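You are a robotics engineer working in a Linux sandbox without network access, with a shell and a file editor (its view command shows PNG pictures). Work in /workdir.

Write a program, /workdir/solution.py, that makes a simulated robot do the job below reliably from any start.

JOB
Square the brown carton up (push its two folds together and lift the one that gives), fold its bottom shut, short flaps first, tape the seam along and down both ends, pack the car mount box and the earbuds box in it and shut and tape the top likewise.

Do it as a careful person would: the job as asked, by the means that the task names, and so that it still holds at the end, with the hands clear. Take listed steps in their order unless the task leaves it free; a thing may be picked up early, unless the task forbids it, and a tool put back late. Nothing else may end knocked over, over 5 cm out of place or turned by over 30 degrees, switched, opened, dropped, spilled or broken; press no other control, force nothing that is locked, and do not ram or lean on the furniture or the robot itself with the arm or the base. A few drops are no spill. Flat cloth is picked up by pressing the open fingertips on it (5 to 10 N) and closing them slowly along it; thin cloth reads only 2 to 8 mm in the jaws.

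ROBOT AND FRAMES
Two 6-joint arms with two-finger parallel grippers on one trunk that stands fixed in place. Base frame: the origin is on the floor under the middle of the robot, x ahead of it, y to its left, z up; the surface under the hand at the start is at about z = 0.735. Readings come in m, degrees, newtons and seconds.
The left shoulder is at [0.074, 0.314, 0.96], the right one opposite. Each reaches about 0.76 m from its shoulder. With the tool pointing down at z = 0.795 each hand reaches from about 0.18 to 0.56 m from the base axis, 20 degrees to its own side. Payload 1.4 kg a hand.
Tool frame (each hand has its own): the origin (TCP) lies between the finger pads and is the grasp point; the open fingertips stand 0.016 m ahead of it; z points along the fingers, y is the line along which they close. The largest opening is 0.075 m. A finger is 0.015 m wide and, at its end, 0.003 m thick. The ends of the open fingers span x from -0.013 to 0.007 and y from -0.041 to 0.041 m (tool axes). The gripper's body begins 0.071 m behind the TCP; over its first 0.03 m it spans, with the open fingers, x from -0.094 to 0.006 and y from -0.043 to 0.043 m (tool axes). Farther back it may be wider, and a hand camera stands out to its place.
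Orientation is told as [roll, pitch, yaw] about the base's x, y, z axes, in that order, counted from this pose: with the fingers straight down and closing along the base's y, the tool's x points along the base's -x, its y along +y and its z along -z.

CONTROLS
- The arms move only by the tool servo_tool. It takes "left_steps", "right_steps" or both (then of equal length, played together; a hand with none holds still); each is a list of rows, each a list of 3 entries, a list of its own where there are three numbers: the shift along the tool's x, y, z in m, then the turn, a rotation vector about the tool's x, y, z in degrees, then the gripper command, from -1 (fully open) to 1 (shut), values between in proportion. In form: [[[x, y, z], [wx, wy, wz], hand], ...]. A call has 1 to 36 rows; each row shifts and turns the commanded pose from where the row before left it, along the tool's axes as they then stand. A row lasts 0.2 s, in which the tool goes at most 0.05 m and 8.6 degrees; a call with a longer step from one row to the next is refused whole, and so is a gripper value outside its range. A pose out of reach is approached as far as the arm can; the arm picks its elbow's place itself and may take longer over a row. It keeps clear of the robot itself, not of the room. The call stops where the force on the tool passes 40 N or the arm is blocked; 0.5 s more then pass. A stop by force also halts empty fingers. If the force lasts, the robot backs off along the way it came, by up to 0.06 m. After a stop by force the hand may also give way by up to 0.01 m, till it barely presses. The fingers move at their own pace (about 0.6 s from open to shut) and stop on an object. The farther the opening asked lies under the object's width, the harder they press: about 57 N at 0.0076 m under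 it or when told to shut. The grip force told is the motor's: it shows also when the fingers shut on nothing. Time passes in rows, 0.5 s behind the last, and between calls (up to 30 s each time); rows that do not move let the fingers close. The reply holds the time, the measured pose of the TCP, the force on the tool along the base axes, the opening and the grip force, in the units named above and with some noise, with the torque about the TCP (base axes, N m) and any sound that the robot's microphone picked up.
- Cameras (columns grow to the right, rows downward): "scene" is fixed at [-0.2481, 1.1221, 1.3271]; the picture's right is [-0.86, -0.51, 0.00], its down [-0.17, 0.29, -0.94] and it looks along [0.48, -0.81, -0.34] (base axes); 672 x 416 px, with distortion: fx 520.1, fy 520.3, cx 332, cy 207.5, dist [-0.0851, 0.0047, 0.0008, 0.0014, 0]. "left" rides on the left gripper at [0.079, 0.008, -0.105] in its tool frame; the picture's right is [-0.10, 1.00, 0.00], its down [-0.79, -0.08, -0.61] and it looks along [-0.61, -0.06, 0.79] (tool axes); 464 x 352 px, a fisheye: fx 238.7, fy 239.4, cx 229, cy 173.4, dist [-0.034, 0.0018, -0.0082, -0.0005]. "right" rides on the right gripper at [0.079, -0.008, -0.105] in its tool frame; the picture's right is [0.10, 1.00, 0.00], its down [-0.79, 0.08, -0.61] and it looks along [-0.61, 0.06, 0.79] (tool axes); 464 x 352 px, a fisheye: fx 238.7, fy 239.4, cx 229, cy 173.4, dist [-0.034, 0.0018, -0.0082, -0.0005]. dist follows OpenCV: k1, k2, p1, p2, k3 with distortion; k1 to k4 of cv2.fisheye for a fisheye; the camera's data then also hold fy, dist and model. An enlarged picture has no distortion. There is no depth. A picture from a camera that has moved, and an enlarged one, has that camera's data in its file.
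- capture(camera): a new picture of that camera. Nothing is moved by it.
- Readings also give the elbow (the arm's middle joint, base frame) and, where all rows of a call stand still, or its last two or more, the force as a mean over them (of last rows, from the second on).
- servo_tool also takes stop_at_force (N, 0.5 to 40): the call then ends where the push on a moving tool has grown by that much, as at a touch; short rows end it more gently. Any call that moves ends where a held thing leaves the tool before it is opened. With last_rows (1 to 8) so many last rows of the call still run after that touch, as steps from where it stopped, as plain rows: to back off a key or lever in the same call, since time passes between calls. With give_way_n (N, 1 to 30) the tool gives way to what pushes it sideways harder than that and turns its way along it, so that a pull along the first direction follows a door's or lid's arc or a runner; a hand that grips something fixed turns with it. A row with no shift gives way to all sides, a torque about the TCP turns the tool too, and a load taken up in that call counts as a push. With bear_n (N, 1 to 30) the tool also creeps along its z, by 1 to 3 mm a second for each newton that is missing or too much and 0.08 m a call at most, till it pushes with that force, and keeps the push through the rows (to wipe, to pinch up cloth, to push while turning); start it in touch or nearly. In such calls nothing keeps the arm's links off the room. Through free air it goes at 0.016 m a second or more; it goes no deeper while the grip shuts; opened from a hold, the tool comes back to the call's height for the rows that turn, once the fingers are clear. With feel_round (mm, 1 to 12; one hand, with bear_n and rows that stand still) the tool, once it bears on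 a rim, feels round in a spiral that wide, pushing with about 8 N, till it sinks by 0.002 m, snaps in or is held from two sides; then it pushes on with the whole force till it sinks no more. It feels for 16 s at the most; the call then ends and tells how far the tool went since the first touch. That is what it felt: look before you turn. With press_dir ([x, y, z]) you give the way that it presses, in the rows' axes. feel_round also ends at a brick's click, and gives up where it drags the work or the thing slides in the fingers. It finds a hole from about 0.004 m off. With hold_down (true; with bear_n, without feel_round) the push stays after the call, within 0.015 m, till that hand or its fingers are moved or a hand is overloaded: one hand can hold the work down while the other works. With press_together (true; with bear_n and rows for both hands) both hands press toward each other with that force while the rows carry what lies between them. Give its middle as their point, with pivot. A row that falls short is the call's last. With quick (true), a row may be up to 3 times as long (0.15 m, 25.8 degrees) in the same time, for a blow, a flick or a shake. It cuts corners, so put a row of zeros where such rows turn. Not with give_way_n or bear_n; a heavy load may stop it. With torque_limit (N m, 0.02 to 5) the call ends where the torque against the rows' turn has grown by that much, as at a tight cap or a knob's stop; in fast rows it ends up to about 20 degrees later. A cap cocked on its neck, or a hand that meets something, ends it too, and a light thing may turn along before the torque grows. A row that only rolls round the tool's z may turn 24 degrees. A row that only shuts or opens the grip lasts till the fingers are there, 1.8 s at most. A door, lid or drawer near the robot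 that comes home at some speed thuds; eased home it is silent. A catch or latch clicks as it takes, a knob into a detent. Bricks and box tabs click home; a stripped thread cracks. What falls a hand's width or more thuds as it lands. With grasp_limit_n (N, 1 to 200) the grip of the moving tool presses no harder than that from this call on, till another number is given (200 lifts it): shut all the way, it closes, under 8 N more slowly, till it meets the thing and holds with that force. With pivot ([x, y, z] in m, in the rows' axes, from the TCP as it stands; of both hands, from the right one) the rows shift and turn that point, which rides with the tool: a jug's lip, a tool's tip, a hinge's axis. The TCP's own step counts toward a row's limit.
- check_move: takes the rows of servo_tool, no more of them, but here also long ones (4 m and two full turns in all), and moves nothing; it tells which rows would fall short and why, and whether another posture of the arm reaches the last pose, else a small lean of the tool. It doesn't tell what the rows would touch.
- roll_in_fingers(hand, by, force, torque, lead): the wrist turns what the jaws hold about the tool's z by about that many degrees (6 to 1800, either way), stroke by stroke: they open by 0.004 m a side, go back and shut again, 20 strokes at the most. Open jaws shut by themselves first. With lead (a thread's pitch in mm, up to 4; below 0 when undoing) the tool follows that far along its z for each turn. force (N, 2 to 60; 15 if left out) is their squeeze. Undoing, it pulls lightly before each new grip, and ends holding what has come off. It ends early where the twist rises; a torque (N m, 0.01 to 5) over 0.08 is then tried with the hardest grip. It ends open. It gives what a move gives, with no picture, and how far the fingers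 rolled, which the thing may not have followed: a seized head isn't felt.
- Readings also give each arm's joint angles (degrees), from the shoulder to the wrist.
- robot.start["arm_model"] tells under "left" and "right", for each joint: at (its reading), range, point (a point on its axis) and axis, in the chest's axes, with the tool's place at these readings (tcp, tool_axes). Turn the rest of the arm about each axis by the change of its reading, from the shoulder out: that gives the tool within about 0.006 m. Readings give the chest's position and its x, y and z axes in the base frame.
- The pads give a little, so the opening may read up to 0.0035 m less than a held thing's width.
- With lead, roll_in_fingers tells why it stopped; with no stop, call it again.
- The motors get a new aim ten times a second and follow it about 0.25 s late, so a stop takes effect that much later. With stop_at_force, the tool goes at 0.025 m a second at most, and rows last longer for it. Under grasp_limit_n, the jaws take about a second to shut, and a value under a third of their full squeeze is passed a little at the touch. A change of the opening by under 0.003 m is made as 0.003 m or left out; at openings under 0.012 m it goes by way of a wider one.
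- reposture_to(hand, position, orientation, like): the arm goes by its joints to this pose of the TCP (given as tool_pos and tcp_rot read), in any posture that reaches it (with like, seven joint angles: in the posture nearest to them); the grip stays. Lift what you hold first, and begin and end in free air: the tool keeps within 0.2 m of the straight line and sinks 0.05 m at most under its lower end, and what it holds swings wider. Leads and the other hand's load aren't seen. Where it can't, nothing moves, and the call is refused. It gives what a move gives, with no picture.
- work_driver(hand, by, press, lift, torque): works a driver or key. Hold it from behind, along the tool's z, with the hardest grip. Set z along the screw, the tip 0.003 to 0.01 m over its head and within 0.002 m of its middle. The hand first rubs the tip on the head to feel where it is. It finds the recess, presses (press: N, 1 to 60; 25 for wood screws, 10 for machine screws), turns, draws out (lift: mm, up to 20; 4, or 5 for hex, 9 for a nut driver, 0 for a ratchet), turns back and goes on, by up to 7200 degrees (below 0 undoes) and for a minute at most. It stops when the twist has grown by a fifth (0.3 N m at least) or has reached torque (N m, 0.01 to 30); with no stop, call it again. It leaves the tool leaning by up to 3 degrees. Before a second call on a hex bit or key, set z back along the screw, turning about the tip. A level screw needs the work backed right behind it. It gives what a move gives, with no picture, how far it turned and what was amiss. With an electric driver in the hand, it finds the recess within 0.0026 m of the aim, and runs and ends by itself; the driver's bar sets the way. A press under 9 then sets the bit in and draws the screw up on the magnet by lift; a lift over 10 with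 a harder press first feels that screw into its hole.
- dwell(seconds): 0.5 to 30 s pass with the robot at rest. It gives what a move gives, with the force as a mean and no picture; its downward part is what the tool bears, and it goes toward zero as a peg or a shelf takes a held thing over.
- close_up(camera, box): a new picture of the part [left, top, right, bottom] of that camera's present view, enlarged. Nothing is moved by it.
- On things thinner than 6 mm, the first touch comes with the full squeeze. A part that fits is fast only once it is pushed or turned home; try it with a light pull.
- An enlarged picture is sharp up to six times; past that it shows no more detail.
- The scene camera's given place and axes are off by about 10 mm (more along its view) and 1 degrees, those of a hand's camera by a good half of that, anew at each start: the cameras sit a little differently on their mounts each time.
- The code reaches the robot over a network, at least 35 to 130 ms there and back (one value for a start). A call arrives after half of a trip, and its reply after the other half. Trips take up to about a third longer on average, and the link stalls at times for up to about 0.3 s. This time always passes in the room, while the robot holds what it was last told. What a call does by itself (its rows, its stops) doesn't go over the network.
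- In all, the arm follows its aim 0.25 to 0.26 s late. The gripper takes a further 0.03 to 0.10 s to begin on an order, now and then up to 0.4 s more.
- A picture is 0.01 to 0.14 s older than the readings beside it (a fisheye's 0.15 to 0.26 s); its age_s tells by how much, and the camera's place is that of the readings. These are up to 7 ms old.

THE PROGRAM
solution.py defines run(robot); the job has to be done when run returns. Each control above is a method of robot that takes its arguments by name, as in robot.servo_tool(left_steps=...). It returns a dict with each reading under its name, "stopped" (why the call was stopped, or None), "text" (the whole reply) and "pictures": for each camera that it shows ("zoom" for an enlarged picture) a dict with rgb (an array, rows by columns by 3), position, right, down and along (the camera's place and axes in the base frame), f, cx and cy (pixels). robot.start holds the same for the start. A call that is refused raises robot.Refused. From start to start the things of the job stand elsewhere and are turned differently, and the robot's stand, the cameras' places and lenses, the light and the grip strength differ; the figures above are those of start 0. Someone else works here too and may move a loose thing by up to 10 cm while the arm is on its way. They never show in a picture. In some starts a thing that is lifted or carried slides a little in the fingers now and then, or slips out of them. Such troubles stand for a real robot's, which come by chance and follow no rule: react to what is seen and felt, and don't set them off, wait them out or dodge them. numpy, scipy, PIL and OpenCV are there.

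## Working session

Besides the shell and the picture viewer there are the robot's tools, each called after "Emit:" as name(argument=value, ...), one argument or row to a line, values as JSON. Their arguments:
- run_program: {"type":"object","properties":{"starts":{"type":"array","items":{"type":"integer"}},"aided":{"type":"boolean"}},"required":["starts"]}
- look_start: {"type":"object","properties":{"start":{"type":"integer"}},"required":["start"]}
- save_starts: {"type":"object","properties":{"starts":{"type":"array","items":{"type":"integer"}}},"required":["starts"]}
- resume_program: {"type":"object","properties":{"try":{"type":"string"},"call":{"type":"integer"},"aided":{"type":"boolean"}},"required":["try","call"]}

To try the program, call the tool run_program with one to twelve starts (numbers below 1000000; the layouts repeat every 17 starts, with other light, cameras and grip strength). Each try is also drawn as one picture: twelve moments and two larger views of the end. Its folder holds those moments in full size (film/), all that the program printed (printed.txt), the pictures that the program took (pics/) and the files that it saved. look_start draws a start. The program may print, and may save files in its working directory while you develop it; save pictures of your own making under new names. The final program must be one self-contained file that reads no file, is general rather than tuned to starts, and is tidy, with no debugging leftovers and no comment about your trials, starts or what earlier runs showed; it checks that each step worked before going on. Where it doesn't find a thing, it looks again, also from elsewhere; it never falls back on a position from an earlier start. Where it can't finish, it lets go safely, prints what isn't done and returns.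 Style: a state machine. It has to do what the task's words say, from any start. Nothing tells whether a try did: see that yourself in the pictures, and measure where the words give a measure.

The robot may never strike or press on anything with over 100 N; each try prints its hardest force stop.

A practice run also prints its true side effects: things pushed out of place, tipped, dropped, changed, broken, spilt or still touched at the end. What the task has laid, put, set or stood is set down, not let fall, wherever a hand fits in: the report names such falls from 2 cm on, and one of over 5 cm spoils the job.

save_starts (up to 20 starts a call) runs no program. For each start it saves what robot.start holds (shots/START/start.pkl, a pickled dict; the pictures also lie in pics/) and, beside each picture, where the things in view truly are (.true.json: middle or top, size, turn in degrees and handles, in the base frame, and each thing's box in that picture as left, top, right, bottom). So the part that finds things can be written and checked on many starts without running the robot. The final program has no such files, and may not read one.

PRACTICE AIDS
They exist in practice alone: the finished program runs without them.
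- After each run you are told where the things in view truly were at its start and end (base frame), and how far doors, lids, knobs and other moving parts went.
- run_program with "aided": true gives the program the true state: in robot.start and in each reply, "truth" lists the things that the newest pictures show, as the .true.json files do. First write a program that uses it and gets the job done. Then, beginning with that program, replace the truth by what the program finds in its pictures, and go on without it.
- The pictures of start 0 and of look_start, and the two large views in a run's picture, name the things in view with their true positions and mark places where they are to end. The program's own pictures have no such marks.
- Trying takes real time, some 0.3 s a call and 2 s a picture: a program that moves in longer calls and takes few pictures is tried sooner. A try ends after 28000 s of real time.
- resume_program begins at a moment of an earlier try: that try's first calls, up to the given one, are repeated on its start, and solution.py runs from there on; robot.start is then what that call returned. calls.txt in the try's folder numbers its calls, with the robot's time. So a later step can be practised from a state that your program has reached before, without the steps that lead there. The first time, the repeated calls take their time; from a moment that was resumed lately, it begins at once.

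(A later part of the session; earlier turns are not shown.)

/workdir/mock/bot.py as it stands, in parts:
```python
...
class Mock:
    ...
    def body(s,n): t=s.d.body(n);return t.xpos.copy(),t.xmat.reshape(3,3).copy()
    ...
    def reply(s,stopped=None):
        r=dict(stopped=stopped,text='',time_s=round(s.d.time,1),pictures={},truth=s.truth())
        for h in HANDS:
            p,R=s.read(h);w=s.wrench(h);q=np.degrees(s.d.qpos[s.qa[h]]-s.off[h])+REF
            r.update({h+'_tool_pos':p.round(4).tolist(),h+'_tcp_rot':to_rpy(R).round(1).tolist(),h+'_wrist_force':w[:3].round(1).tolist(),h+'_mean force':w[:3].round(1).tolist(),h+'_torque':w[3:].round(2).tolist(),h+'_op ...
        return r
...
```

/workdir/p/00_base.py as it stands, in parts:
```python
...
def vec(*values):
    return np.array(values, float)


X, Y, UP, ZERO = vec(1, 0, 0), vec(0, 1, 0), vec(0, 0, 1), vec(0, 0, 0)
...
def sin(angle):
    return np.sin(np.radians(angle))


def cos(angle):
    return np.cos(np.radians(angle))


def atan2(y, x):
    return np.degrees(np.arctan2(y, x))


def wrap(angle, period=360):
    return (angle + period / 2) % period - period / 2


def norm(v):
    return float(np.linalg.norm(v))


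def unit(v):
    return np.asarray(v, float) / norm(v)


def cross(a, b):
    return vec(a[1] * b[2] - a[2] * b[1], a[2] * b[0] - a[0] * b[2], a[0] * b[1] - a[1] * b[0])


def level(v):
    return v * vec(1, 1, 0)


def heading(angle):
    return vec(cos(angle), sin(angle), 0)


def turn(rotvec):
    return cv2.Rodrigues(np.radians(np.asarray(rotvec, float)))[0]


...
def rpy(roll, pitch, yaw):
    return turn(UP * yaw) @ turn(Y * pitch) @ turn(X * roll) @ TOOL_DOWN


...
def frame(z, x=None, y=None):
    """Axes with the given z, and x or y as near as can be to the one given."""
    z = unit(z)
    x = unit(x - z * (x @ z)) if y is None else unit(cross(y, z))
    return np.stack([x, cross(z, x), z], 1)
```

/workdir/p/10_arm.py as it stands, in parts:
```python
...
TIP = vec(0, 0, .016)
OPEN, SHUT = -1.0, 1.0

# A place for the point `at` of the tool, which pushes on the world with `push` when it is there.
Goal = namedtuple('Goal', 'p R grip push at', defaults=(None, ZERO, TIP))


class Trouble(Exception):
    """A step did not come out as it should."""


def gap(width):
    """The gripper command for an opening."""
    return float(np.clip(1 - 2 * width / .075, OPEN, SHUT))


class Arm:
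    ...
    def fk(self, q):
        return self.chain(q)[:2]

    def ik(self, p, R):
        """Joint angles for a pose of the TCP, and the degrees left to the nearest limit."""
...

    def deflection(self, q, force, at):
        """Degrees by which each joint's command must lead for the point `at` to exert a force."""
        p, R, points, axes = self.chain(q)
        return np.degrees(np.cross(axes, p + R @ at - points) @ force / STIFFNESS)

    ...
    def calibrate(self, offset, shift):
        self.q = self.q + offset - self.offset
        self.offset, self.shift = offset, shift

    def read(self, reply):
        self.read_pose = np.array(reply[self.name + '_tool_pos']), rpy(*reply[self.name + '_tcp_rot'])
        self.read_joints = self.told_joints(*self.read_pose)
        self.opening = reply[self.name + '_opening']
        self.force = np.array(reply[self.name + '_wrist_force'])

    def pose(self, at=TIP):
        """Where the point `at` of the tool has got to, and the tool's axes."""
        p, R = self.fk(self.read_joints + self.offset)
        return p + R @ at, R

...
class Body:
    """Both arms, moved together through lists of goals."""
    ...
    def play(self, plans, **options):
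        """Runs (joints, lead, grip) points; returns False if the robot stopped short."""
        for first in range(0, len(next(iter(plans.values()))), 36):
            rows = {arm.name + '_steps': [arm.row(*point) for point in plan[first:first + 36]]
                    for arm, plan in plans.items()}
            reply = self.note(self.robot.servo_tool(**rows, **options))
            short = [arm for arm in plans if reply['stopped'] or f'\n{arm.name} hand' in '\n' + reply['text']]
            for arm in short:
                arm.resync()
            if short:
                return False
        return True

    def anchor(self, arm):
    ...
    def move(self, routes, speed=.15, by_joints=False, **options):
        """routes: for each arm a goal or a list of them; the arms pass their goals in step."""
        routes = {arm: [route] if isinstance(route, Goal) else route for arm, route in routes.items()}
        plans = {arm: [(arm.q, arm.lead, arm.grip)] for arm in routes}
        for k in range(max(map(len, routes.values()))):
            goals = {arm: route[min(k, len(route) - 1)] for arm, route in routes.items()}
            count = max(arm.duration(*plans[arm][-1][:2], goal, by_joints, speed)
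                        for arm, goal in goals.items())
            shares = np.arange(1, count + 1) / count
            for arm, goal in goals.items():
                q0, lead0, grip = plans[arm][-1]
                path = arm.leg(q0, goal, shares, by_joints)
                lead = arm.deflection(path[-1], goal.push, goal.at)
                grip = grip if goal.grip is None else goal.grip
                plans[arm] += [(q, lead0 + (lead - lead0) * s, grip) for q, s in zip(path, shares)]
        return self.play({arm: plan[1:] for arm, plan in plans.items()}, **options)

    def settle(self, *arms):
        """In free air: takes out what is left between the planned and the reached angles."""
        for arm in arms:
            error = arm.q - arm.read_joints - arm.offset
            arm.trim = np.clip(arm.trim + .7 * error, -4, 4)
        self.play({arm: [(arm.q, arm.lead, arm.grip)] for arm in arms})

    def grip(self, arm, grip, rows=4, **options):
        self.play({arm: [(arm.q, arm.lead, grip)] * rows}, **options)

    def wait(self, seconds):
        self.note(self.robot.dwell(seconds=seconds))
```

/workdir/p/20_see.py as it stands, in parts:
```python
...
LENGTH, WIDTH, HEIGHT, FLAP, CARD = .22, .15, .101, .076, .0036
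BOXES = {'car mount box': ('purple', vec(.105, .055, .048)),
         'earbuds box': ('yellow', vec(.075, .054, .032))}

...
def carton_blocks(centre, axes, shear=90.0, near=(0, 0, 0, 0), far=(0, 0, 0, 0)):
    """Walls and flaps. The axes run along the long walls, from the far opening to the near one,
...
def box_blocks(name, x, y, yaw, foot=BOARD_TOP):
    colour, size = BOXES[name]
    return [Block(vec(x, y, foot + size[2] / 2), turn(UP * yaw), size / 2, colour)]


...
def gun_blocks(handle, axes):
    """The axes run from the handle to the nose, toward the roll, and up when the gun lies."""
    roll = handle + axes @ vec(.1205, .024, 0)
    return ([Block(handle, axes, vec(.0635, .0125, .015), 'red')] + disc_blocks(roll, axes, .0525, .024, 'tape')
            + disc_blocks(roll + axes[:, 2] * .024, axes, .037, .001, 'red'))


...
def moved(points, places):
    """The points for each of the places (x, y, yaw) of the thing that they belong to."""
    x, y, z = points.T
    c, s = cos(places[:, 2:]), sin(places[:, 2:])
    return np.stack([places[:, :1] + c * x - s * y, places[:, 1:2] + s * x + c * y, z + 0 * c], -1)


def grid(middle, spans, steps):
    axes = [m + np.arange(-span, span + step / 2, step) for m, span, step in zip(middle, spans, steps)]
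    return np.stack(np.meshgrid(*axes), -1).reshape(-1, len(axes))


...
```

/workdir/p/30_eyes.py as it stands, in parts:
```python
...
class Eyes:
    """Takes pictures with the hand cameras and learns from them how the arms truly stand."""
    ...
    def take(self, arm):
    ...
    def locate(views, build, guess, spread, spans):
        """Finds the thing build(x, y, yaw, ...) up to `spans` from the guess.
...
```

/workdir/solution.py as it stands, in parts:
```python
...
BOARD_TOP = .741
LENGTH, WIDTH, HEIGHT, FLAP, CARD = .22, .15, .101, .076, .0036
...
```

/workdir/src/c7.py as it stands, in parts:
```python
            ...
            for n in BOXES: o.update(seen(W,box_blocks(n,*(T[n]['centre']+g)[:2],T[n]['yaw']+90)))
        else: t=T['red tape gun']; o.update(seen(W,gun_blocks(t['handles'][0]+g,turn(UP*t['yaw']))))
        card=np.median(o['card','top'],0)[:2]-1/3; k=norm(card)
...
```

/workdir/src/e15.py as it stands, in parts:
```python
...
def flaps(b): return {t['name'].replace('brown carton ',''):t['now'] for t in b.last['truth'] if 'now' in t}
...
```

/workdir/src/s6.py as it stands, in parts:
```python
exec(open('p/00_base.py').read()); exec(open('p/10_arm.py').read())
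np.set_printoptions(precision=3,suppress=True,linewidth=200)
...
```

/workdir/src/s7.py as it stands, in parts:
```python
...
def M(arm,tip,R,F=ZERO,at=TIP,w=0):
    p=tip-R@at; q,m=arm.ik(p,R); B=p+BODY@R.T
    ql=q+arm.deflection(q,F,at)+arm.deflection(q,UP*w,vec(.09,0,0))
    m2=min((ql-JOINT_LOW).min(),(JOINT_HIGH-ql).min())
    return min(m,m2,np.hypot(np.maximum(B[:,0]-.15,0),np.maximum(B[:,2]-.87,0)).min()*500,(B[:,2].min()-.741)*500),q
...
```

View /workdir/v/a.png

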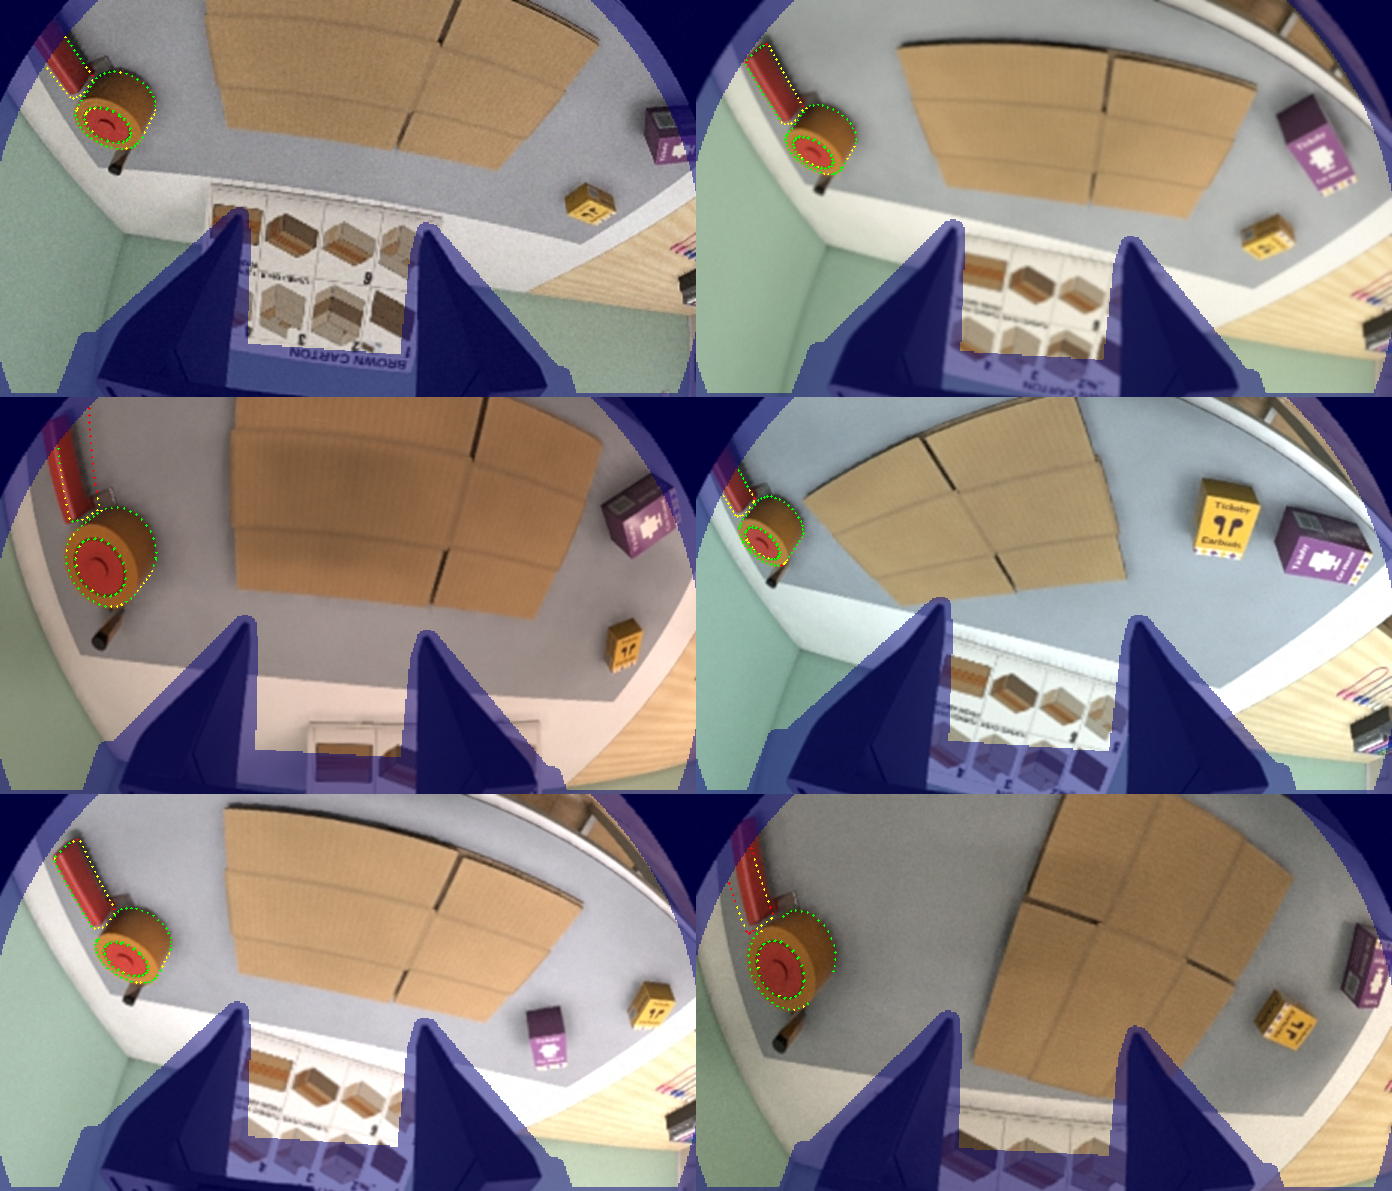

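```bash
cd /workdir; cat > src/s10.py <<'E'
exec(open('src/s7.py').read().split("def fam")[0])
print('pack: tip z, pitch -> margin for tip x .38/.40 and y -.02/.03')
for z in(.785,.82,.86,.90,.94,.98):
    print(z,' | '.join('%d: '%p+' '.join('%3d'%M(L,vec(x,y,z),rpy(0,p,0))[0] for x in(.38,.40) for y in(-.02,.03)) for p in(8,0,-8,-16,-24)))
print('gun park')
res=[]
for x,y,yaw in itertools.product((.32,.34,.36,.38,.40),(-.56,-.53,-.50),(40,50,60,70,80)):
    G=turn(UP*yaw); p=vec(x,y,.77)+G@vec(.03,0,0); o=[]
    for R in(G@np.diag([-1,1,-1])@turn(Y*-20),G@np.diag([1,-1,-1])@turn(Y*25)):
        o.append(min([M(Rt,p+UP*dz,R,at=ZERO) for dz in(0,.12)],key=lambda t:t[0]))
    res.append((round(min(o[0][0],o[1][0])),x,y,yaw,(vec(x,y,0)+G@vec(.235,-.034,0))[:2],o[0][1].round(),o[1][1].round()))
for r in sorted(res,key=lambda r:-r[0])[:8]+[r for r in res if r[1:3]==(.36,-.53)]: print(r)
print('gun home')
for bx,by in((.38,-.08),(.54,-.08),(.38,-.32),(.54,-.24),(.54,-.32)):
    G=turn(UP*10); p=vec(bx-.095,by-.385,.77)+G@vec(.03,0,0)
    print(bx,by,[round(min(M(Rt,p+UP*dz,G@np.diag([-1,1,-1])@turn(Y*-t),at=ZERO)[0] for dz in(0,.1))) for t in(0,10,20,30,40)])
E
python3 src/s10.py
```

```text
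pack: tip z, pitch -> margin for tip x .38/.40 and y -.02/.03
0.785 8:  13  21   1  17 | 0:  26  33  22  29 | -8:  37  43  34  41 | -16:  47  47  45  52 | -24:  38  38  48  48
0.82 8:   6  15 -13  10 | 0:  20  27  15  23 | -8:  31  37  28  35 | -16:  41  47  39  45 | -24:  43  43  49  52
0.86 8:  -5   7 -21   2 | 0:  11  19   6  15 | -8:  23  29  20  27 | -16:  33  39  31  38 | -24:  43  49  42  48
0.9 8: -19  -1 -31 -11 | 0:   1  10 -13   6 | -8:  14  21  10  18 | -16:  25  31  23  29 | -24:  35  40  33  39
0.94 8: -32 -17 -44 -22 | 0: -15   0 -26  -5 | -8:   3  12  -3   9 | -16:  15  22  13  20 | -24:  26  31  24  31
0.98 8: -47 -26 -59 -37 | 0: -31 -15 -42 -20 | -8: -15   1 -24  -3 | -16:   4  12   0  10 | -24:  16  22  14  21
gun park
(23, 0.32, -0.56, 40, array([ 0.522, -0.435]), array([-43.,  23.,  96.,  58.,  70., -82.]), array([-57.,  42., 107.,  34.,  65.,  82.]))
(23, 0.32, -0.56, 50, array([ 0.497, -0.402]), array([-43.,  35., 108.,  38.,  70., -93.]), array([-57.,  45., 101.,  41.,  66.,  71.]))
(23, 0.32, -0.53, 40, array([ 0.522, -0.405]), array([-39.,  18., 103.,  55.,  70., -78.]), array([-55.,  38., 115.,  29.,  65.,  85.]))
(23, 0.32, -0.53, 50, array([ 0.497, -0.372]), array([-39.,  32., 114.,  34.,  70., -89.]), array([-54.,  41., 109.,  36.,  66.,  74.]))
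(23, 0.32, -0.5, 40, array([ 0.522, -0.375]), array([-35.,  28., 120.,  26.,  71., -74.]), array([-52.,  35., 122.,  24.,  65.,  88.]))
(23, 0.32, -0.5, 50, array([ 0.497, -0.342]), array([-35.,  15., 107.,  56.,  70., -85.]), array([-51.,  37., 117.,  31.,  66.,  77.]))
(23, 0.32, -0.5, 60, array([ 0.467, -0.313]), array([-35.,  29., 119.,  34.,  70., -95.]), array([-51.,  40., 111.,  38.,  67.,  67.]))
(23, 0.34, -0.56, 40, array([ 0.542, -0.435]), array([-41.,  26.,  92.,  59.,  70., -80.]), array([-55.,  44., 104.,  35.,  65.,  85.]))
(23, 0.36, -0.53, 40, array([ 0.562, -0.405]), array([-35.,  25.,  94.,  56.,  71., -74.]), array([-50.,  41., 109.,  30.,  65.,  90.]))
(23, 0.36, -0.53, 50, array([ 0.537, -0.372]), array([-35.,  25.,  93.,  60.,  70., -85.]), array([-50.,  44., 103.,  37.,  65.,  79.]))
(22, 0.36, -0.53, 60, array([ 0.507, -0.343]), array([-35.,  37., 104.,  40.,  70., -96.]), array([-49.,  34.,  88.,  66.,  66.,  69.]))
(12, 0.36, -0.53, 70, array([ 0.472, -0.321]), array([ -35.,   38.,  104.,   44.,   71., -106.]), array([-48.,  38.,  82.,  72.,  68.,  59.]))
(1, 0.36, -0.53, 80, array([ 0.434, -0.304]), array([ -35.,   38.,  103.,   48.,   72., -117.]), array([-47.,  42.,  76.,  78.,  70.,  50.]))
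gun home
0.38 -0.08 [30, 20, 10, 4, 0]
0.54 -0.08 [14, 30, 44, 32, 20]
0.38 -0.32 [11, 19, 10, 4, 0]
0.54 -0.24 [-43, -21, 17, 32, 20]
0.54 -0.32 [-84, -63, -42, -22, 11]
```

```bash
cd /workdir; python3 - <<'E'
s=open('p/10_arm.py').read()
s=s.replace("""OPEN, SHUT = -1.0, 1.0
""","""OPEN, SHUT = -1.0, 1.0
HAND = vec((-.094, -.068, -.06), (-.094, .068, -.06), (.006, -.043, -.07), (.006, .043, -.07),
           (.103, -.022, -.1), (.103, .022, -.1), (.103, 0, -.132), (-.075, 0, -.2), (-.013, 0, -.2))
""")
s=s.replace("""    def deflection(self, q, force, at):""","""    def ease(self, *goals):
        \"\"\"Degrees left to the joints' limits at the worst of the goals; less near the robot's stand.\"\"\"
        margins = []
        for goal in goals:
            p = goal.p - goal.R @ goal.at
            x, _, z = np.maximum(p + HAND @ goal.R.T - (.15, 0, .87), 0).T
            margins += [self.ik(p, goal.R)[1], np.hypot(x, z).min() * 600 - 10]
        return min(margins)

    def posture(self, q, grip=None):
        return Goal(*self.fk(np.array(q, float)), grip, at=ZERO)

    def pointing(self, p, grip=SHUT, push=ZERO, at=TIP):
        \"\"\"A goal for a fingertip, with the hand leaning as it comes naturally so far from the shoulder.\"\"\"
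        x, y, _ = p - self.shoulder
        return Goal(p, rpy(0, -np.clip((np.hypot(x, y) - .26) * 135, 10, 50), atan2(y, x)), grip, push, at)

    def deflection(self, q, force, at):""")
s=s.replace('''        """Runs (joints, lead, grip) points; returns False if the robot stopped short."""''','''        """Runs each arm's list of (joints, lead, grip) points."""''')
s=s.replace("""            if short:
                return False
        return True
""","""            if short:
                raise Trouble(reply['stopped'] or 'a pose was out of reach')
""")
s=s.replace("""        return self.play({arm: plan[1:] for arm, plan in plans.items()}, **options)
""","""        self.play({arm: plan[1:] for arm, plan in plans.items()}, **options)

    def fly(self, routes):
        self.move(routes, .25, by_joints=True)
""")
s=s.replace('''class Trouble(Exception):''','''def raised(goal, height):
    return goal._replace(p=goal.p + UP * height, push=ZERO)


class Trouble(Exception):''')
open('p/10_arm.py','w').write(s)
E
cat > p/35_carton.py <<'E'


# ---------------------------------------------------------------- what is known of the carton

UNFOLDED, SHORT_IN, SPRUNG, FOLDED = (0, 0, 0, 0), (0, 97, 0, 97), (53, 97, 53, 97), (90, 97, 90, 97)
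HALF_LENGTH, HALF_WIDTH = LENGTH / 2 + CARD, WIDTH / 2 + CARD


class Carton(namedtuple('Carton', 'x y yaw shear standing near far')):
    """Its yaw is that of the long walls, toward the right. The near opening faces up when the
    carton stands, and away from the robot when it lies; near and far hold their flaps' folds."""

    @property
    def centre(self):
        if self.standing:
            return vec(self.x, self.y, BOARD_TOP + HEIGHT / 2 + (FLAP if self.far == UNFOLDED else CARD))
        return vec(self.x, self.y, BOARD_TOP + CARD + WIDTH / 2 * sin(self.shear))

    @property
    def top(self):
        """The middle of the standing carton's upper opening."""
        return self.centre + UP * HEIGHT / 2

    @property
    def left(self):
        return -heading(self.yaw)

    @property
    def away(self):
        return cross(self.left, UP)

    def blocks(self):
        axes = turn(UP * self.yaw) @ turn(X * 90 * self.standing)
        return carton_blocks(self.centre, axes, self.shear, self.near, self.far)

    def leaning(self, arm, inward, forward=0):
        """Axes for a hand that leans in over its end of the carton, its camera outside."""
        out = self.left * arm.side
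        return turn(-self.left * forward) @ frame(-out * sin(inward) - UP * cos(inward), x=out)

    def on_flap(self, hinge, out, fold, radius, off):
        """A point `off` outside a flap at the upper opening, and the flap's outward normal."""
        normal = out * cos(fold) + UP * sin(fold)
        return self.top + hinge + radius * (UP * cos(fold) - out * sin(fold)) + off * normal, normal

    def fold_at(self, hinge, out, point):
        """The fold of a flap that passes through this point."""
        way = point - self.top - hinge
        return wrap(atan2(-way @ out, way[2]) - 60) + 60
E
cat > p/40_job.py <<'E'


# ---------------------------------------------------------------- the job

REST = (0, 5, 100, 70, 90, 0)
SURVEY = (((0, 5, 100, 70, 90, 0), (12, 15, 95, 39, 66, -70)),
          ((-15, -5, 141, 24, 53, -23), (37, -1, 106, 53, 109, 30)),
          ((2, 18, 93, 53, 44, -29), (7, -7, 141, 15, 52, -26)),
          ((14, 39, 50, 71, 45, 58), (-3, -7, 127, 62, 55, -91)),
          ((26, -5, 131, 22, 74, 22), (-10, 35, 89, 69, 49, 17)),
          ((35, -12, 123, 43, 61, -47), (0, 5, 100, 70, 90, 0)))
CAMERA = vec(.079, 0, -.105)
GUN = 'tape gun'
GUN_REST = vec(.36, -.53, 48)       # here the right hand can take the gun either way round
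ROLLER, ROLLER_RADIUS = vec(.2235, -.034, 0), .012
# For packing: how far behind its middle a box is gripped, the hand's pitch, and the box's offset in the carton.
PACKING = {'car mount box': (.03, 6, -.008), 'earbuds box': (.02, 0, -.01)}

# The pose of a held thing's own axes in the tool's.
Held = namedtuple('Held', 'name at axes')


class Job:
    """The state machine. Each state does one step, checks it, and names the state to come."""

    def __init__(self, robot):
        self.body = Body(robot)
        self.eyes = Eyes(self.body)
        self.left, self.right = self.arms = self.body.arms
        self.board = self.bench = self.carton = self.gun_home = None
        self.places = {}        # (x, y, yaw) of the boxes and the gun
        self.held = {arm: None for arm in self.arms}
        self.packed, self.ends_taped = [], 0

    # ------------------------------------------------------------ looking

    def viewpoint(self, arm, target, azimuth, steep, distance):
        way = heading(azimuth) * cos(steep) - UP * sin(steep)
        return Goal(target - way * distance, rpy(0, steep - 72, azimuth), OPEN, at=CAMERA)

    def find_carton(self, *stances, arms=None):
        """Looks for the carton as it was last known, or as one of the stances given."""
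        stances, arms = stances or [self.carton], arms or self.arms
        target = stances[0].centre + UP * .02
        best = 0, None
        for azimuth, steep, distance in ((60, 48, .38), (75, 56, .40), (50, 42, .42)):
            self.body.fly({arm: self.viewpoint(arm, target, -arm.side * azimuth, steep, distance) for arm in arms})
            self.views = [self.eyes.take(arm) for arm in arms]
            for stance in stances:
                x, quality = self.eyes.locate(self.views, lambda *x: Carton(*x, *stance[4:]).blocks(), stance[:4],
                                              [.01 if stance.shear < 5 else 8], (.12, .12, 40))
                best = max(best, (quality, Carton(*x, *stance[4:])), key=lambda found: found[0])
            if best[0] > .55:
                self.carton = best[1]
                return self.carton
        raise Trouble('the carton is not seen as it should stand')

    def floor(self, points):
        """The height of the board or the table under each point; nan off the table."""
        x, y, _ = ((np.atleast_2d(points) - vec(*self.board[:2], 0)) @ turn(UP * self.board[2])).T
        table = np.where((abs(x - .15) < .41) & (abs(y) < .58), BOARD_TOP - .006, np.nan)
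        return np.where((abs(x) < .23) & (abs(y) < .49), BOARD_TOP, table)

    def origin(self, name, place):
        """The middle of a box's foot, or of the gun's handle."""
        floor = np.nan_to_num(self.floor(vec(*place[:2], 0))[0], nan=BOARD_TOP)
        return vec(*place[:2], BOARD_TOP + .029 if name == GUN else floor)

    def spot(self, name, views, guess, spans):
        """The place of a box or the gun in these views, or None."""
        height = self.origin(name, guess)[2]

        def build(x, y, yaw):
            if name == GUN:
                return gun_blocks(vec(x, y, height), turn(UP * yaw))
            return box_blocks(name, x, y, yaw, height)

        place, quality = self.eyes.locate(views, build, guess, [], spans)
        return place if quality > .45 else None

    def search(self, arm, name):
        """Looks for a box or the gun all over this arm's side of the table."""
        views = []
        for q in (REST, (-35, 0, 110, 55, 90, 0), (35, 0, 110, 55, 90, 0), (0, -15, 130, 25, 90, 0)):
            self.body.fly({arm: arm.posture(q, OPEN)})
            views.append(self.eyes.take(arm))
            place = self.spot(name, views, (.42, .3 * arm.side, 0), (.26, .4, 175 if name == GUN else 85))
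            if place is not None:
                return place
        raise Trouble(f'the {name} is not found')

    # ------------------------------------------------------------ picking and placing

    def pick(self, arm, name, holds, width, force):
        """Takes a thing by the easiest of holds(place), looking at it again as the hand comes down."""
        heights = [.11, .055]
        for _ in range(8):
            if self.places.get(name) is None:
                self.places[name] = self.search(arm, name)
            place = self.places[name]
            hold = max(holds(place), key=lambda goal: arm.ease(goal, raised(goal, .11)))
            if not heights:
                break
            self.body.move({arm: raised(hold, heights[0])}, .25, by_joints=len(heights) > 1)
            seen = self.places[name] = self.spot(name, [self.eyes.take(arm)], place, (.12, .12, 40))
            if seen is not None and (abs(seen - place) < (.015, .015, 10)).all():
                heights.pop(0)
            elif len(heights) < 2:
                heights = [.11, .055]
                self.body.move({arm: raised(hold, .11)})
        else:
            raise Trouble(f'the {name} does not stay where it is seen')
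        self.body.move({arm: raised(hold, .025)}, .1)
        self.body.settle(arm)
        self.body.move({arm: hold}, .06)
        self.body.grip(arm, SHUT, 6, grasp_limit_n=force)
        if abs(arm.opening - width) > .007:
            self.body.grip(arm, OPEN, grasp_limit_n=200)
            self.body.move({arm: raised(hold, .11)})
            raise Trouble(f'the {name} was missed')
        p, R = arm.pose(ZERO)
        pitched = frame(R[:, 1], x=R[:, 0])
        way = heading(place[2])
        axes = frame(UP - R[:, 1] * R[2, 1], x=way - R[:, 1] * (R[:, 1] @ way))
        self.held[arm] = Held(name, R.T @ (self.origin(name, place) - p) * vec(1, 0, 1), R.T @ axes)
        self.weigh(arm)

    def weigh(self, arm):
        held = self.held[arm]
        weight, centre = {GUN: (4.1, vec(.12, .01, 0)), 'car mount box': (1.5, ZERO),
                          'earbuds box': (.6, ZERO)}[held.name] if held else (0, ZERO)
        arm.weight, arm.weight_at = weight, held.at + held.axes @ centre if held else ZERO

    def carried(self, arm, p, axes, push=ZERO, at=ZERO):
        """The goal that brings the point `at` of the held thing to p, and its axes to `axes`."""
        held = self.held[arm]
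        return Goal(p, axes @ held.axes.T, SHUT, push, held.at + held.axes @ at)

    def resting(self, arm, place):
        return self.carried(arm, self.origin(self.held[arm].name, place), turn(UP * place[2]))

    def let_go(self, arm, goal):
        """Lowers what is held the last bit, till it stands, and opens the hand."""
        self.body.move({arm: raised(goal, .02)}, .1)
        self.body.settle(arm)
        self.body.move({arm: goal}, .04)
        self.held[arm] = None
        self.weigh(arm)
        self.body.move({arm: goal._replace(push=-UP * 1.5)}, .04)
        self.body.grip(arm, OPEN, grasp_limit_n=200)

    def put(self, arm, place):
        name, goal = self.held[arm].name, self.resting(arm, place)
        self.body.move({arm: raised(goal, .07)}, .15)
        self.let_go(arm, goal)
        self.places[name] = np.array(place)
        self.body.move({arm: raised(goal, .11)._replace(grip=OPEN)})

    def shift(self, arm, place):
        """Moves what was just picked to another place on the table."""
        p, R = arm.pose()
        self.body.move({arm: Goal(p + UP * .07, R)})
        self.put(arm, place)

    def box_holds(self, name, place, back, pitches):
        p = self.origin(name, place) + UP * (BOXES[name][1][2] - .016)
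        return [Goal(p - heading(yaw) * back, rpy(0, pitch, yaw), OPEN)
                for yaw in (place[2], place[2] + 180) for pitch in pitches]

    def gun_holds(self, place, nose, leans):
        """Grips of the handle with the gun's nose toward the tool's x (1) or away from it (-1)."""
        axes = turn(UP * place[2])
        p = self.origin(GUN, place) + axes @ vec(.03, 0, 0)
        return [Goal(p, axes @ np.diag([nose, -nose, -1]) @ turn(Y * lean * nose), OPEN, at=ZERO) for lean in leans]

    def pick_gun(self, nose, leans):
        self.pick(self.right, GUN, lambda place: self.gun_holds(place, nose, leans), .023, 200)

    def rest(self, *arms):
        self.body.fly({arm: arm.posture(REST) for arm in arms})

    # ------------------------------------------------------------ states: making room

    def survey(self):
        views = []
        for pair in SURVEY:
            self.body.fly({arm: arm.posture(q, OPEN) for arm, q in zip(self.arms, pair)})
            views += [self.eyes.take(arm) for arm in self.arms]
        flat, self.board, quality = self.eyes.calibrate(views)
        if quality < .5:
            raise Trouble('the flat carton and the board are not seen clearly')
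        self.carton = Carton(*flat, 2.0, False, UNFOLDED, UNFOLDED)
        self.bench = vec(.435, np.clip(self.board[1], -.135, -.085) + .11, 0)
        for name in BOXES:
            self.places[name] = self.spot(name, views[0::2], (.42, .17, 0), (.25, .3, 85))
        self.places[GUN] = self.spot(GUN, views[1::2], (.38, -.56, 10), (.2, .27, 60))
        return 'make_room'

    def outline(self, name, place, margin):
        corners = grid(ZERO, np.r_[BOXES[name][1][:2] / 2 + margin, 0], np.r_[BOXES[name][1][:2] / 2 + margin, 1])
        return moved(corners, np.array([place]))[0]

    def in_the_way(self, name, place, margin=0):
        x, y, _ = (self.outline(name, place, margin) - self.bench).T
        return (((abs(x) < .16) & (y < .2)) | ((abs(x + .02) < .085) & (y < .33))).any()

    def parking_places(self, name):
        """Level, free places out of the way from which a box can be packed, the nearest first."""
        places = grid((.4, .27, 0), (.2, .21, 75), (.02, .02, 30))
        for place in sorted(places, key=lambda place: norm((place - self.places[name])[:2])):
            if (np.ptp(self.floor(self.outline(name, place, .008))) == 0 and not self.in_the_way(name, place, .01)
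                    and all(norm((place - self.places[other])[:2]) > .125 for other in BOXES if other != name)
                    and self.packable(name, place) > 8):
                yield place

    def packable(self, name, place):
        back, pitch, _ = PACKING[name]
        return max(self.left.ease(hold, raised(hold, .11)) for hold in self.box_holds(name, place, back, [pitch]))

    def make_room(self):
        """Moves the boxes aside where they would be hit, or could not be taken as packing needs."""
        arm = self.left
        for name in BOXES:
            if self.places[name] is None:
                self.places[name] = self.search(arm, name)
        for name in BOXES:
            if self.in_the_way(name, self.places[name]) or self.packable(name, self.places[name]) < 4:
                self.pick(arm, name, lambda place: self.box_holds(name, place, 0, (15, 0, -15, -30)), .054, 30)
                for place in self.parking_places(name):
                    ways = [place + (0, 0, 180 * k) for k in (0, 1)]
                    ease = [arm.ease(self.resting(arm, way), raised(self.resting(arm, way), .11)) for way in ways]
                    if max(ease) > 6:
                        self.shift(arm, ways[np.argmax(ease)])
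                        break
                else:
                    raise Trouble(f'there is no room for the {name}')
        return 'place_flat'

    def place_flat(self):
        """Two fingertips press on the flat carton and slide it to where both hands reach it well."""
        for _ in range(7):
            flat = self.find_carton()
            step = vec(self.bench[0], self.bench[1] - .11, -90) - flat[:3]
            if (abs(step) < (.015, .02, 6)).all():
                return 'square'
            step *= min(1, 45 / (abs(step[2]) + 1), .15 / norm(step[:2]))
            way = heading(90 - step[2] / 2)
            radius = 1 / max(abs(way @ flat.left) / .165, abs(way @ flat.away) / .1, 1 / .145)

            def finger(arm, share, force):
                p = flat.centre + vec(*step[:2], 0) * share + turn(UP * step[2] * share) @ way * radius * arm.side
                return arm.pointing(p + UP * .006, push=-UP * force)

            self.body.fly({arm: raised(finger(arm, 0, 0), .06) for arm in self.arms})
            self.body.move({arm: [finger(arm, 0, 0), finger(arm, 0, 5)] for arm in self.arms}, .1)
            self.body.move({arm: [finger(arm, share, 5) for share in (.25, .5, .75, 1, 1)] for arm in self.arms}, .07)
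            self.body.move({arm: [finger(arm, 1, force) for force in (4, 3, 2, 1, 0)] + [raised(finger(arm, 1, 0), .06)]
                            for arm in self.arms})
            self.carton = Carton(*(step + flat[:3]), *flat[3:])
        raise Trouble('the flat carton does not slide into place')

    # ------------------------------------------------------------ states: squaring up

    def square(self):
        """Pushes the two folds together and lifts the right one, then pushes the right wall upright."""
        flat, left, right = self.carton, self.left, self.right
        u, yaw = flat.left, flat.yaw + 90

        def finger(arm, inward, height, roll):
            return Goal(level(flat.centre + u * arm.side * (.187 - inward)) + UP * (BOARD_TOP + height),
                        rpy(roll, 0, yaw), SHUT)

        self.body.fly({left: finger(left, -.025, .08, -35), right: finger(right, -.025, .08, 22)})
        self.body.move({left: [finger(left, -.025, h, -35) for h in (.02, -.01)],
                        right: [finger(right, -.025, h, 22) for h in (.02, -.01)]}, .1)
        self.body.move({left: [finger(left, d, -.01, -35) for d in (.015, .025)],
                        right: [finger(right, .02, -.008, 22), finger(right, .05, .035, 22)]}, .05)
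        for k in range(1, 12):
            self.body.move({left: finger(left, .025 + .006 * k, -.01, -35),
                            right: finger(right, .05 + .015 * k, .035 + .008 * k, 22)}, .04)
            if norm(left.pose()[0] - right.pose()[0]) < .35:
                break
        else:
            raise Trouble('the carton does not open')
        stop = level(left.pose()[0]) + UP * (BOARD_TOP - .008)
        hinge = level(stop - u * .227) + UP * (BOARD_TOP + .002)

        def wall(angle):
            return Goal(hinge + .13 * (UP * sin(angle) - u * cos(angle)) - u * .002, rpy(30, -5, yaw), SHUT)

        self.body.move({left: [Goal(stop - u * .005, rpy(roll, 0, yaw)) for roll in (-35, -45, -55)],
                        right: [wall(angle) for angle in (85, 100, 115)]}, .075)
        self.body.move({right: [wall(100), wall(85)._replace(p=wall(85).p - u * .04)]})
        self.body.move({left: Goal(stop + u * .08 + UP * .14, rpy(-40, -10, yaw)),
                        right: raised(wall(80), .11)})
        x, y, _ = hinge + u * .112
        self.carton = flat._replace(x=x, y=y, shear=85)
        return 'ease_creases'

    def ease_creases(self):
        """Leans the walls far over for a while, so that they spring back to square."""
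        carton = self.find_carton(self.carton, self.carton._replace(shear=65))
        u, arm = carton.left, self.right
        floor = carton.centre - WIDTH / 2 * (UP * sin(carton.shear) - u * cos(carton.shear))

        def finger(angle, force, lift=0):
            p = floor - u * (.03 + WIDTH * cos(angle)) + UP * (WIDTH * sin(angle) + CARD + lift)
            return Goal(p, rpy(15, -12, carton.yaw + 90), SHUT, -UP * force)

        self.body.fly({self.left: self.left.posture(REST), arm: finger(carton.shear, 0, .05)})
        self.body.move({arm: [finger(carton.shear, 0), finger(carton.shear, 4), finger(100, 4.5),
                              finger(117, 4.5), finger(137, 6)]}, .06)
        self.body.wait(15)
        self.body.move({arm: [finger(115, 1.5), finger(100, 0), finger(90, 0, .015)]}, .04)
        self.body.move({arm: finger(90, 0, .07)})
        x, y, _ = floor
        carton = self.find_carton(carton._replace(x=x, y=y, shear=90))
        if carton.shear < 85:
            raise Trouble('the carton does not stay square')
        return 'tip_up'

    def tip_up(self):
        """Pinches the upper bottom flap and stands the carton on its top flaps."""
        carton, arm = self.carton, self.right
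        foot = self.bench[0] - .075

        def pinch(tilt, edge, bend, lift, grip, swing=40):
            """`edge` is where the far flaps' lower edge stands."""
            axes = turn(UP * (carton.yaw + 90) * (1 - tilt / 90)) @ turn(Y * tilt)
            y = carton.y if tilt < 46 else self.bench[1] - .055
            centre = vec(edge, y, BOARD_TOP + lift) + turn(Y * tilt) @ vec(-.127, 0, .078)
            way, normal = axes @ vec(-cos(bend), 0, -sin(bend)), axes @ vec(-sin(bend), 0, cos(bend))
            return Goal(centre + axes @ vec(-.051, 0, .0765) + way * .048,
                        frame(-way * cos(swing) + axes[:, 1] * sin(swing), y=-normal), grip, at=ZERO)

        edge = carton.x + .127
        hold = pinch(0, edge, -22, -.004, OPEN, 30)
        behind = hold._replace(p=hold.p - hold.R[:, 2] * .06)
        self.body.fly({self.left: self.left.posture(REST), arm: raised(behind, .05)})
        self.body.move({arm: raised(behind, -.02)})
        self.body.move({arm: [raised(hold, -.012), hold]}, .075)
        self.body.grip(arm, SHUT, 5)
        self.body.move({arm: [pinch(20, edge - .025, -18, -.005, SHUT), pinch(45, foot + .08, -15, .004, SHUT),
                              pinch(50, foot, -15, .006, SHUT), pinch(50, foot, -15, -.018, SHUT),
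                              pinch(72, foot, -5, -.016, SHUT)]}, .07)
        self.body.grip(arm, .45, 3)
        upright = pinch(92, foot, 12, -.005, .45)
        self.body.move({arm: [pinch(82, foot, 5, -.005, .45), upright]}, .05)
        self.body.move({arm: upright._replace(p=upright.p - upright.R[:, 2] * .08 + UP * .01)})
        standing = Carton(*self.bench[:2], -90, 98, True, UNFOLDED, UNFOLDED)
        if not self.find_carton(standing, carton).standing:
            raise Trouble('the carton did not come to stand')
        return 'fold_short_flaps'

    # ------------------------------------------------------------ states: shutting an opening

    def fold_short_flaps(self):
        """Presses them far down into the carton, so that they spring back to level."""
        carton = self.carton

        def hinge(arm):
            return carton.left * arm.side * .112 - UP * .004, carton.left * arm.side

        def finger(arm, fold, moment=0, off=.006):
            p, normal = carton.on_flap(*hinge(arm), fold, .055, off)
            inward = np.interp(fold, (0, 60, 110, 140), (35, 30, 20, 13))
            return Goal(p, carton.leaning(arm, inward, 15), SHUT, -normal * moment / .055)

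        def folds():
            return [carton.fold_at(*hinge(arm), arm.pose()[0]) for arm in self.arms]

        self.body.fly({arm: raised(finger(arm, 0, off=.035), .06) for arm in self.arms})
        self.body.move({arm: finger(arm, 0, off=.035) for arm in self.arms})
        self.body.move({arm: [finger(arm, 0)] + [finger(arm, fold, .35) for fold in (20, 45, 70, 90)]
                        for arm in self.arms}, .06)
        if min(folds()) > 60:
            self.body.move({arm: [finger(arm, fold, .35) for fold in (110, 125, 138)] for arm in self.arms}, .06)
            self.body.wait(10)
        deepest = min(folds())
        self.body.move({arm: [finger(arm, fold, off=off) for fold, off in ((110, .01), (85, .02), (60, .04))
                              if fold < deepest] + [raised(finger(arm, 0, off=.02), .06)] for arm in self.arms}, .12)
        if deepest < 130:
            self.find_carton(*[carton._replace(near=(0, fold, 0, fold)) for fold in (0, 30, 60)])
            raise Trouble('the short flaps do not go down')
        self.find_carton(carton._replace(near=SHORT_IN, shear=92))
        return 'fold_long_flaps'

    def fold_long_flaps(self):
        """The left hand takes the nearer flap, the right one the other."""
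        carton = self.carton

        def hinge(arm):
            return -carton.away * arm.side * .0765, -carton.away * arm.side

        def finger(arm, fold, moment=0, off=.005):
            p, normal = carton.on_flap(*hinge(arm), fold, .06, off)
            p = p + carton.left * arm.side * np.interp(fold, (30, 90), (.003, .045))
            forward = np.interp(fold, (0, 90), (22, 5) if arm is self.right else (5, 0))
            return Goal(p, carton.leaning(arm, 43, forward), SHUT, -normal * moment / .06)

        def fold(arm):
            return carton.fold_at(*hinge(arm), arm.pose()[0]) + 5

        self.body.fly({arm: raised(finger(arm, 0, off=.035), .06) for arm in self.arms})
        self.body.move({arm: finger(arm, 0, off=.03) for arm in self.arms})
        self.body.move({arm: finger(arm, 0) for arm in self.arms}, .06)
        for moment in np.linspace(.45, .72, 10):
            self.body.move({arm: finger(arm, np.clip(fold(arm) + 20, 15, 90), moment) for arm in self.arms}, .07)
            if min(map(fold, self.arms)) > 82:
                self.body.wait(8)
                break
        reached = min(map(fold, self.arms))
        self.body.move({arm: [finger(arm, fold(arm) * .8, off=.01), raised(finger(arm, fold(arm) * .65, off=.04), .06)]
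                        for arm in self.arms}, .12)
        if reached < 75:
            self.find_carton(carton, carton._replace(near=SPRUNG))
            raise Trouble('the long flaps do not go down')
        self.find_carton(carton._replace(near=SPRUNG))
        return 'tape' if self.gun_home is not None else 'turn_gun'

    def turn_gun(self):
        """The gun can only be taken the wrong way round where it lies, so it is first laid down turned."""
        self.rest(self.right)
        self.pick_gun(-1, (10, 20, 30, 40))
        self.gun_home = self.places[GUN]
        self.shift(self.right, GUN_REST)
        self.rest(self.right)
        return 'tape'

    def holding(self, lift, force, opening):
        """The left hand's open fingers on the two long flaps."""
        carton = self.carton
        return Goal(carton.top + carton.left * .05 + UP * (.004 + lift), carton.leaning(self.left, 38), gap(opening),
                    -UP * force)

    def tape(self):
        """Runs a strip up the right end and along the seam, while the left hand holds the flaps down."""
        left, right = self.arms
        self.body.fly({left: self.holding(.08, 0, .065)})
        self.body.move({left: [self.holding(.035, 0, .065), self.holding(.015, 6, .06), self.holding(0, 14, .045)]},
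                       .07)
        self.find_carton(self.carton._replace(near=FOLDED), arms=[right])
        self.rest(right)
        self.pick_gun(1, [25])
        self.body.move({right: raised(self.resting(right, self.places[GUN]), .1)})
        self.run_strip()
        self.lay_gun_down()
        self.ends_taped += 1
        self.find_carton()
        if self.ends_taped % 2:
            return 'spin'
        return 'return_gun' if self.packed else 'turn_over'

    def gun_upright(self, p, lean, push=ZERO):
        """The goal with the roller at p; the lean is the handle's, toward the left."""
        u = self.carton.left
        return self.carried(self.right, p, frame(cross(UP, u), x=-UP * cos(lean) - u * sin(lean)), push, ROLLER)

    def gun_aloft(self):
        return self.gun_upright(vec(.44, -.27, .93), -45)

    def run_strip(self):
        left, right = self.arms
        carton = self.carton
        corner = carton.top + UP * CARD / 2 - carton.left * HALF_LENGTH
        axes, fix = np.stack([carton.left, UP, carton.away], 1), np.zeros(3)

        def roll(along, up, lean, push=(0, 0), speed=.06):
            """One move of the roller, counted from the corner; what it is off by, where it does not
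            press, is taken out in the next."""
            aim, free = vec(along, up, 0), vec(*push, 0) == 0
            goal = self.gun_upright(corner + axes @ (aim + fix * free), lean, axes @ (*push, 0))
            self.body.move({right: goal}, speed)
            miss = aim - (right.pose(goal.at)[0] - corner) @ axes
            fix[:] = np.clip(fix + .6 * miss * free, -.025, .025)

        r = ROLLER_RADIUS
        self.body.fly({right: self.gun_aloft()})
        roll(-.05, -.045, -42, speed=.15)
        roll(-.025, -.048, -42)
        self.body.sounds = ''
        roll(-r, -.048, -42, (4.5, 0))
        for up in (-.03, -.012, -.003):
            roll(-r, up, -42, (4.5, 0))
        roll(-r * .7, r * .7, -36, (1.2, -1.2))
        roll(.002, r, -28, (0, -2))
        for along, lean in ((.008, -20), (.035, -15), (.065, -15), (.095, -15)):
            roll(along, r, lean, (0, -5.5))
        self.body.move({left: [self.holding(0, 0, .045), self.holding(.06, 0, .045)]}, .1)
        self.body.fly({left: left.posture((-20, 5, 100, 70, 90, 0))})
        for along in (.13, .17, .2, .222):
            roll(along, r, -15, (0, -5.5))
        if 'rip' not in self.body.sounds:
            print('No tape was heard to unroll.')
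        for along, up, lean in ((.245, r, -25), (.285, .005, -47), (.31, -.015, -50)):
            if 'snap' not in self.body.sounds:
                roll(along, up, lean)
        self.body.move({right: [self.gun_upright(corner + axes @ (along, .07, 0), -35) for along in (.27, 0)]}, .2)
        self.body.move({right: self.gun_aloft()}, .2)

    def lay_gun_down(self):
        self.body.fly({self.right: raised(self.resting(self.right, GUN_REST), .1)})
        self.put(self.right, GUN_REST)
        self.rest(self.right)

    def spin(self):
        """Two fingertips at opposite corners turn the carton end for end."""
        for _ in range(5):
            carton = self.carton
            to_go = 90 - carton.yaw
            if abs(to_go) < 9:
                self.carton = carton._replace(yaw=carton.yaw - 180)
                return 'tape'
            angle, drift = np.clip(to_go, -100, 100), np.clip(level(self.bench - carton.centre), -.04, .04)
            walls = [(heading(carton.yaw + 90 * k), *(HALF_LENGTH, HALF_WIDTH)[::1 - 2 * (k % 2)]) for k in range(4)]
            out, corner = max(((out, out * (depth + .013) + cross(UP, out) * np.sign(angle) * (span - .025))
                               for out, depth, span in walls),
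                              key=lambda peg: unit(turn(UP * angle / 2) @ peg[1]) @ heading(95))

            def peg(arm, share, off=0):
                p = carton.top + drift * share + turn(UP * angle * share) @ (corner + out * off) * arm.side
                return arm.pointing(p, at=vec(-.012, 0, -.006))

            self.body.fly({arm: raised(peg(arm, 0, .02), .07) for arm in self.arms})
            self.body.move({arm: peg(arm, 0, .02) for arm in self.arms})
            self.body.move({arm: [peg(arm, share) for share in np.linspace(0, 1, 9)] for arm in self.arms}, .08)
            self.body.move({arm: [peg(arm, 1, .02), raised(peg(arm, 1, .02), .07)] for arm in self.arms})
            self.find_carton(Carton(*(vec(*drift[:2], angle) + carton[:3]), *carton[3:]))
        raise Trouble('the carton does not turn round')

    # ------------------------------------------------------------ states: turning over and packing

    def turn_over(self):
        """Both hands clamp the end walls and tip the carton a quarter turn away from the robot."""
        carton = self.carton
        tipped = Carton(.415, .02, -90, 90, not carton.standing, *((FOLDED, UNFOLDED)[::1 if carton.standing else -1]))

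        def clamp(arm, share, height, force=9, off=.004):
            u = unit(carton.left + (tipped.left - carton.left) * share)
            inward, way = -u * arm.side, turn(u * (90 * share - 60)) @ -UP
            centre = level(carton.centre + (tipped.centre - carton.centre) * share) + UP * height
            return Goal(centre - inward * (HALF_LENGTH + off), frame(inward * sin(52) + way * cos(52), x=-inward),
                        gap(.06), inward * force)

        start, end = carton.centre[2], tipped.centre[2]
        peak = BOARD_TOP + .02 + np.hypot(HALF_WIDTH, HEIGHT / 2 + FLAP * carton.standing)
        self.body.fly({arm: clamp(arm, 0, start + .12, 0, .05) for arm in self.arms})
        self.body.move({arm: clamp(arm, 0, start, 0, .03) for arm in self.arms})
        self.body.settle(*self.arms)
        self.body.move({arm: [clamp(arm, 0, start, 0), clamp(arm, 0, start, 4), clamp(arm, 0, start)]
                        for arm in self.arms}, .04)
        path = (0, start + .02), (.25, peak), (.5, peak), (.75, (peak + end + .035) / 2), (1, end + .02)
        self.body.move({arm: [clamp(arm, *point) for point in path] for arm in self.arms}, .06)
        self.body.move({arm: [clamp(arm, 1, end - .004, force) for force in (9, 6, 3, 0)] for arm in self.arms}, .03)
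        self.body.move({arm: [clamp(arm, 1, end, 0, .04), raised(clamp(arm, .7, end, 0, .06), .14)]
                        for arm in self.arms})
        if self.find_carton(tipped, carton).standing == carton.standing:
            raise Trouble('the carton did not tip over')
        return 'pack' if self.carton.standing else 'turn_over'

    def pack(self):
        """Sets the next box down across the middle of the carton, clear of the short flaps' swing."""
        arm, name = self.left, list(BOXES)[len(self.packed)]
        back, pitch, offset = PACKING[name]
        carton = self.carton
        self.rest(*self.arms)
        self.pick(arm, name, lambda place: self.box_holds(name, place, back, [pitch]), .054, 30)
        floor = BOARD_TOP + CARD + sum(BOXES[other][1][2] for other in self.packed)
        way = carton.away * -np.sign(self.held[arm].axes[0, 0])

        def inside(foot, tilt):
            return self.carried(arm, level(carton.centre + carton.away * offset) + UP * foot,
                                turn(-carton.left * tilt) @ frame(UP, x=way))

        p, R = arm.pose()
        self.body.move({arm: Goal(p + UP * .1, R)})
        over = inside(.955, 14 + pitch)
        self.body.fly({arm: over._replace(p=vec(.36, .25, .955))})
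        self.body.move({arm: over})
        self.body.settle(arm)
        self.body.move({arm: [inside(.88, 6 + pitch), inside(floor + .05, 2)]}, .1)
        self.let_go(arm, inside(floor, 0))
        self.body.move({arm: [goal._replace(grip=gap(.07)) for goal in (
            Goal(*self.above(carton, .86, 0)), Goal(*self.above(carton, .96, 14)))]})
        self.packed.append(name)
        self.find_carton()
        return 'pack' if len(self.packed) < len(BOXES) else 'fold_short_flaps'

    @staticmethod
    def above(carton, height, tilt):
        return level(carton.centre - carton.away * .034) + UP * height, rpy(0, -tilt, carton.yaw + 90)

    def return_gun(self):
        self.rest(*self.arms)
        self.pick_gun(-1, [max((10, 20, 30, 40), key=lambda lean: min(
            self.right.ease(*self.gun_holds(place, -1, [lean])) for place in (self.gun_home, self.places[GUN])))])
        self.shift(self.right, self.gun_home)
        self.rest(self.right)
        return None

    # ------------------------------------------------------------ the machine

    def run(self, state='survey'):
        while state:
            state = getattr(self, state)()


def run(robot):
    Job(robot).run()
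E
python3 - <<'E'
s=open('/workdir/p/40_job.py').read()
s=s.replace("        pitched = frame(R[:, 1], x=R[:, 0])\n","")
open('/workdir/p/40_job.py','w').write(s)
E
```

```text
(no output)
```

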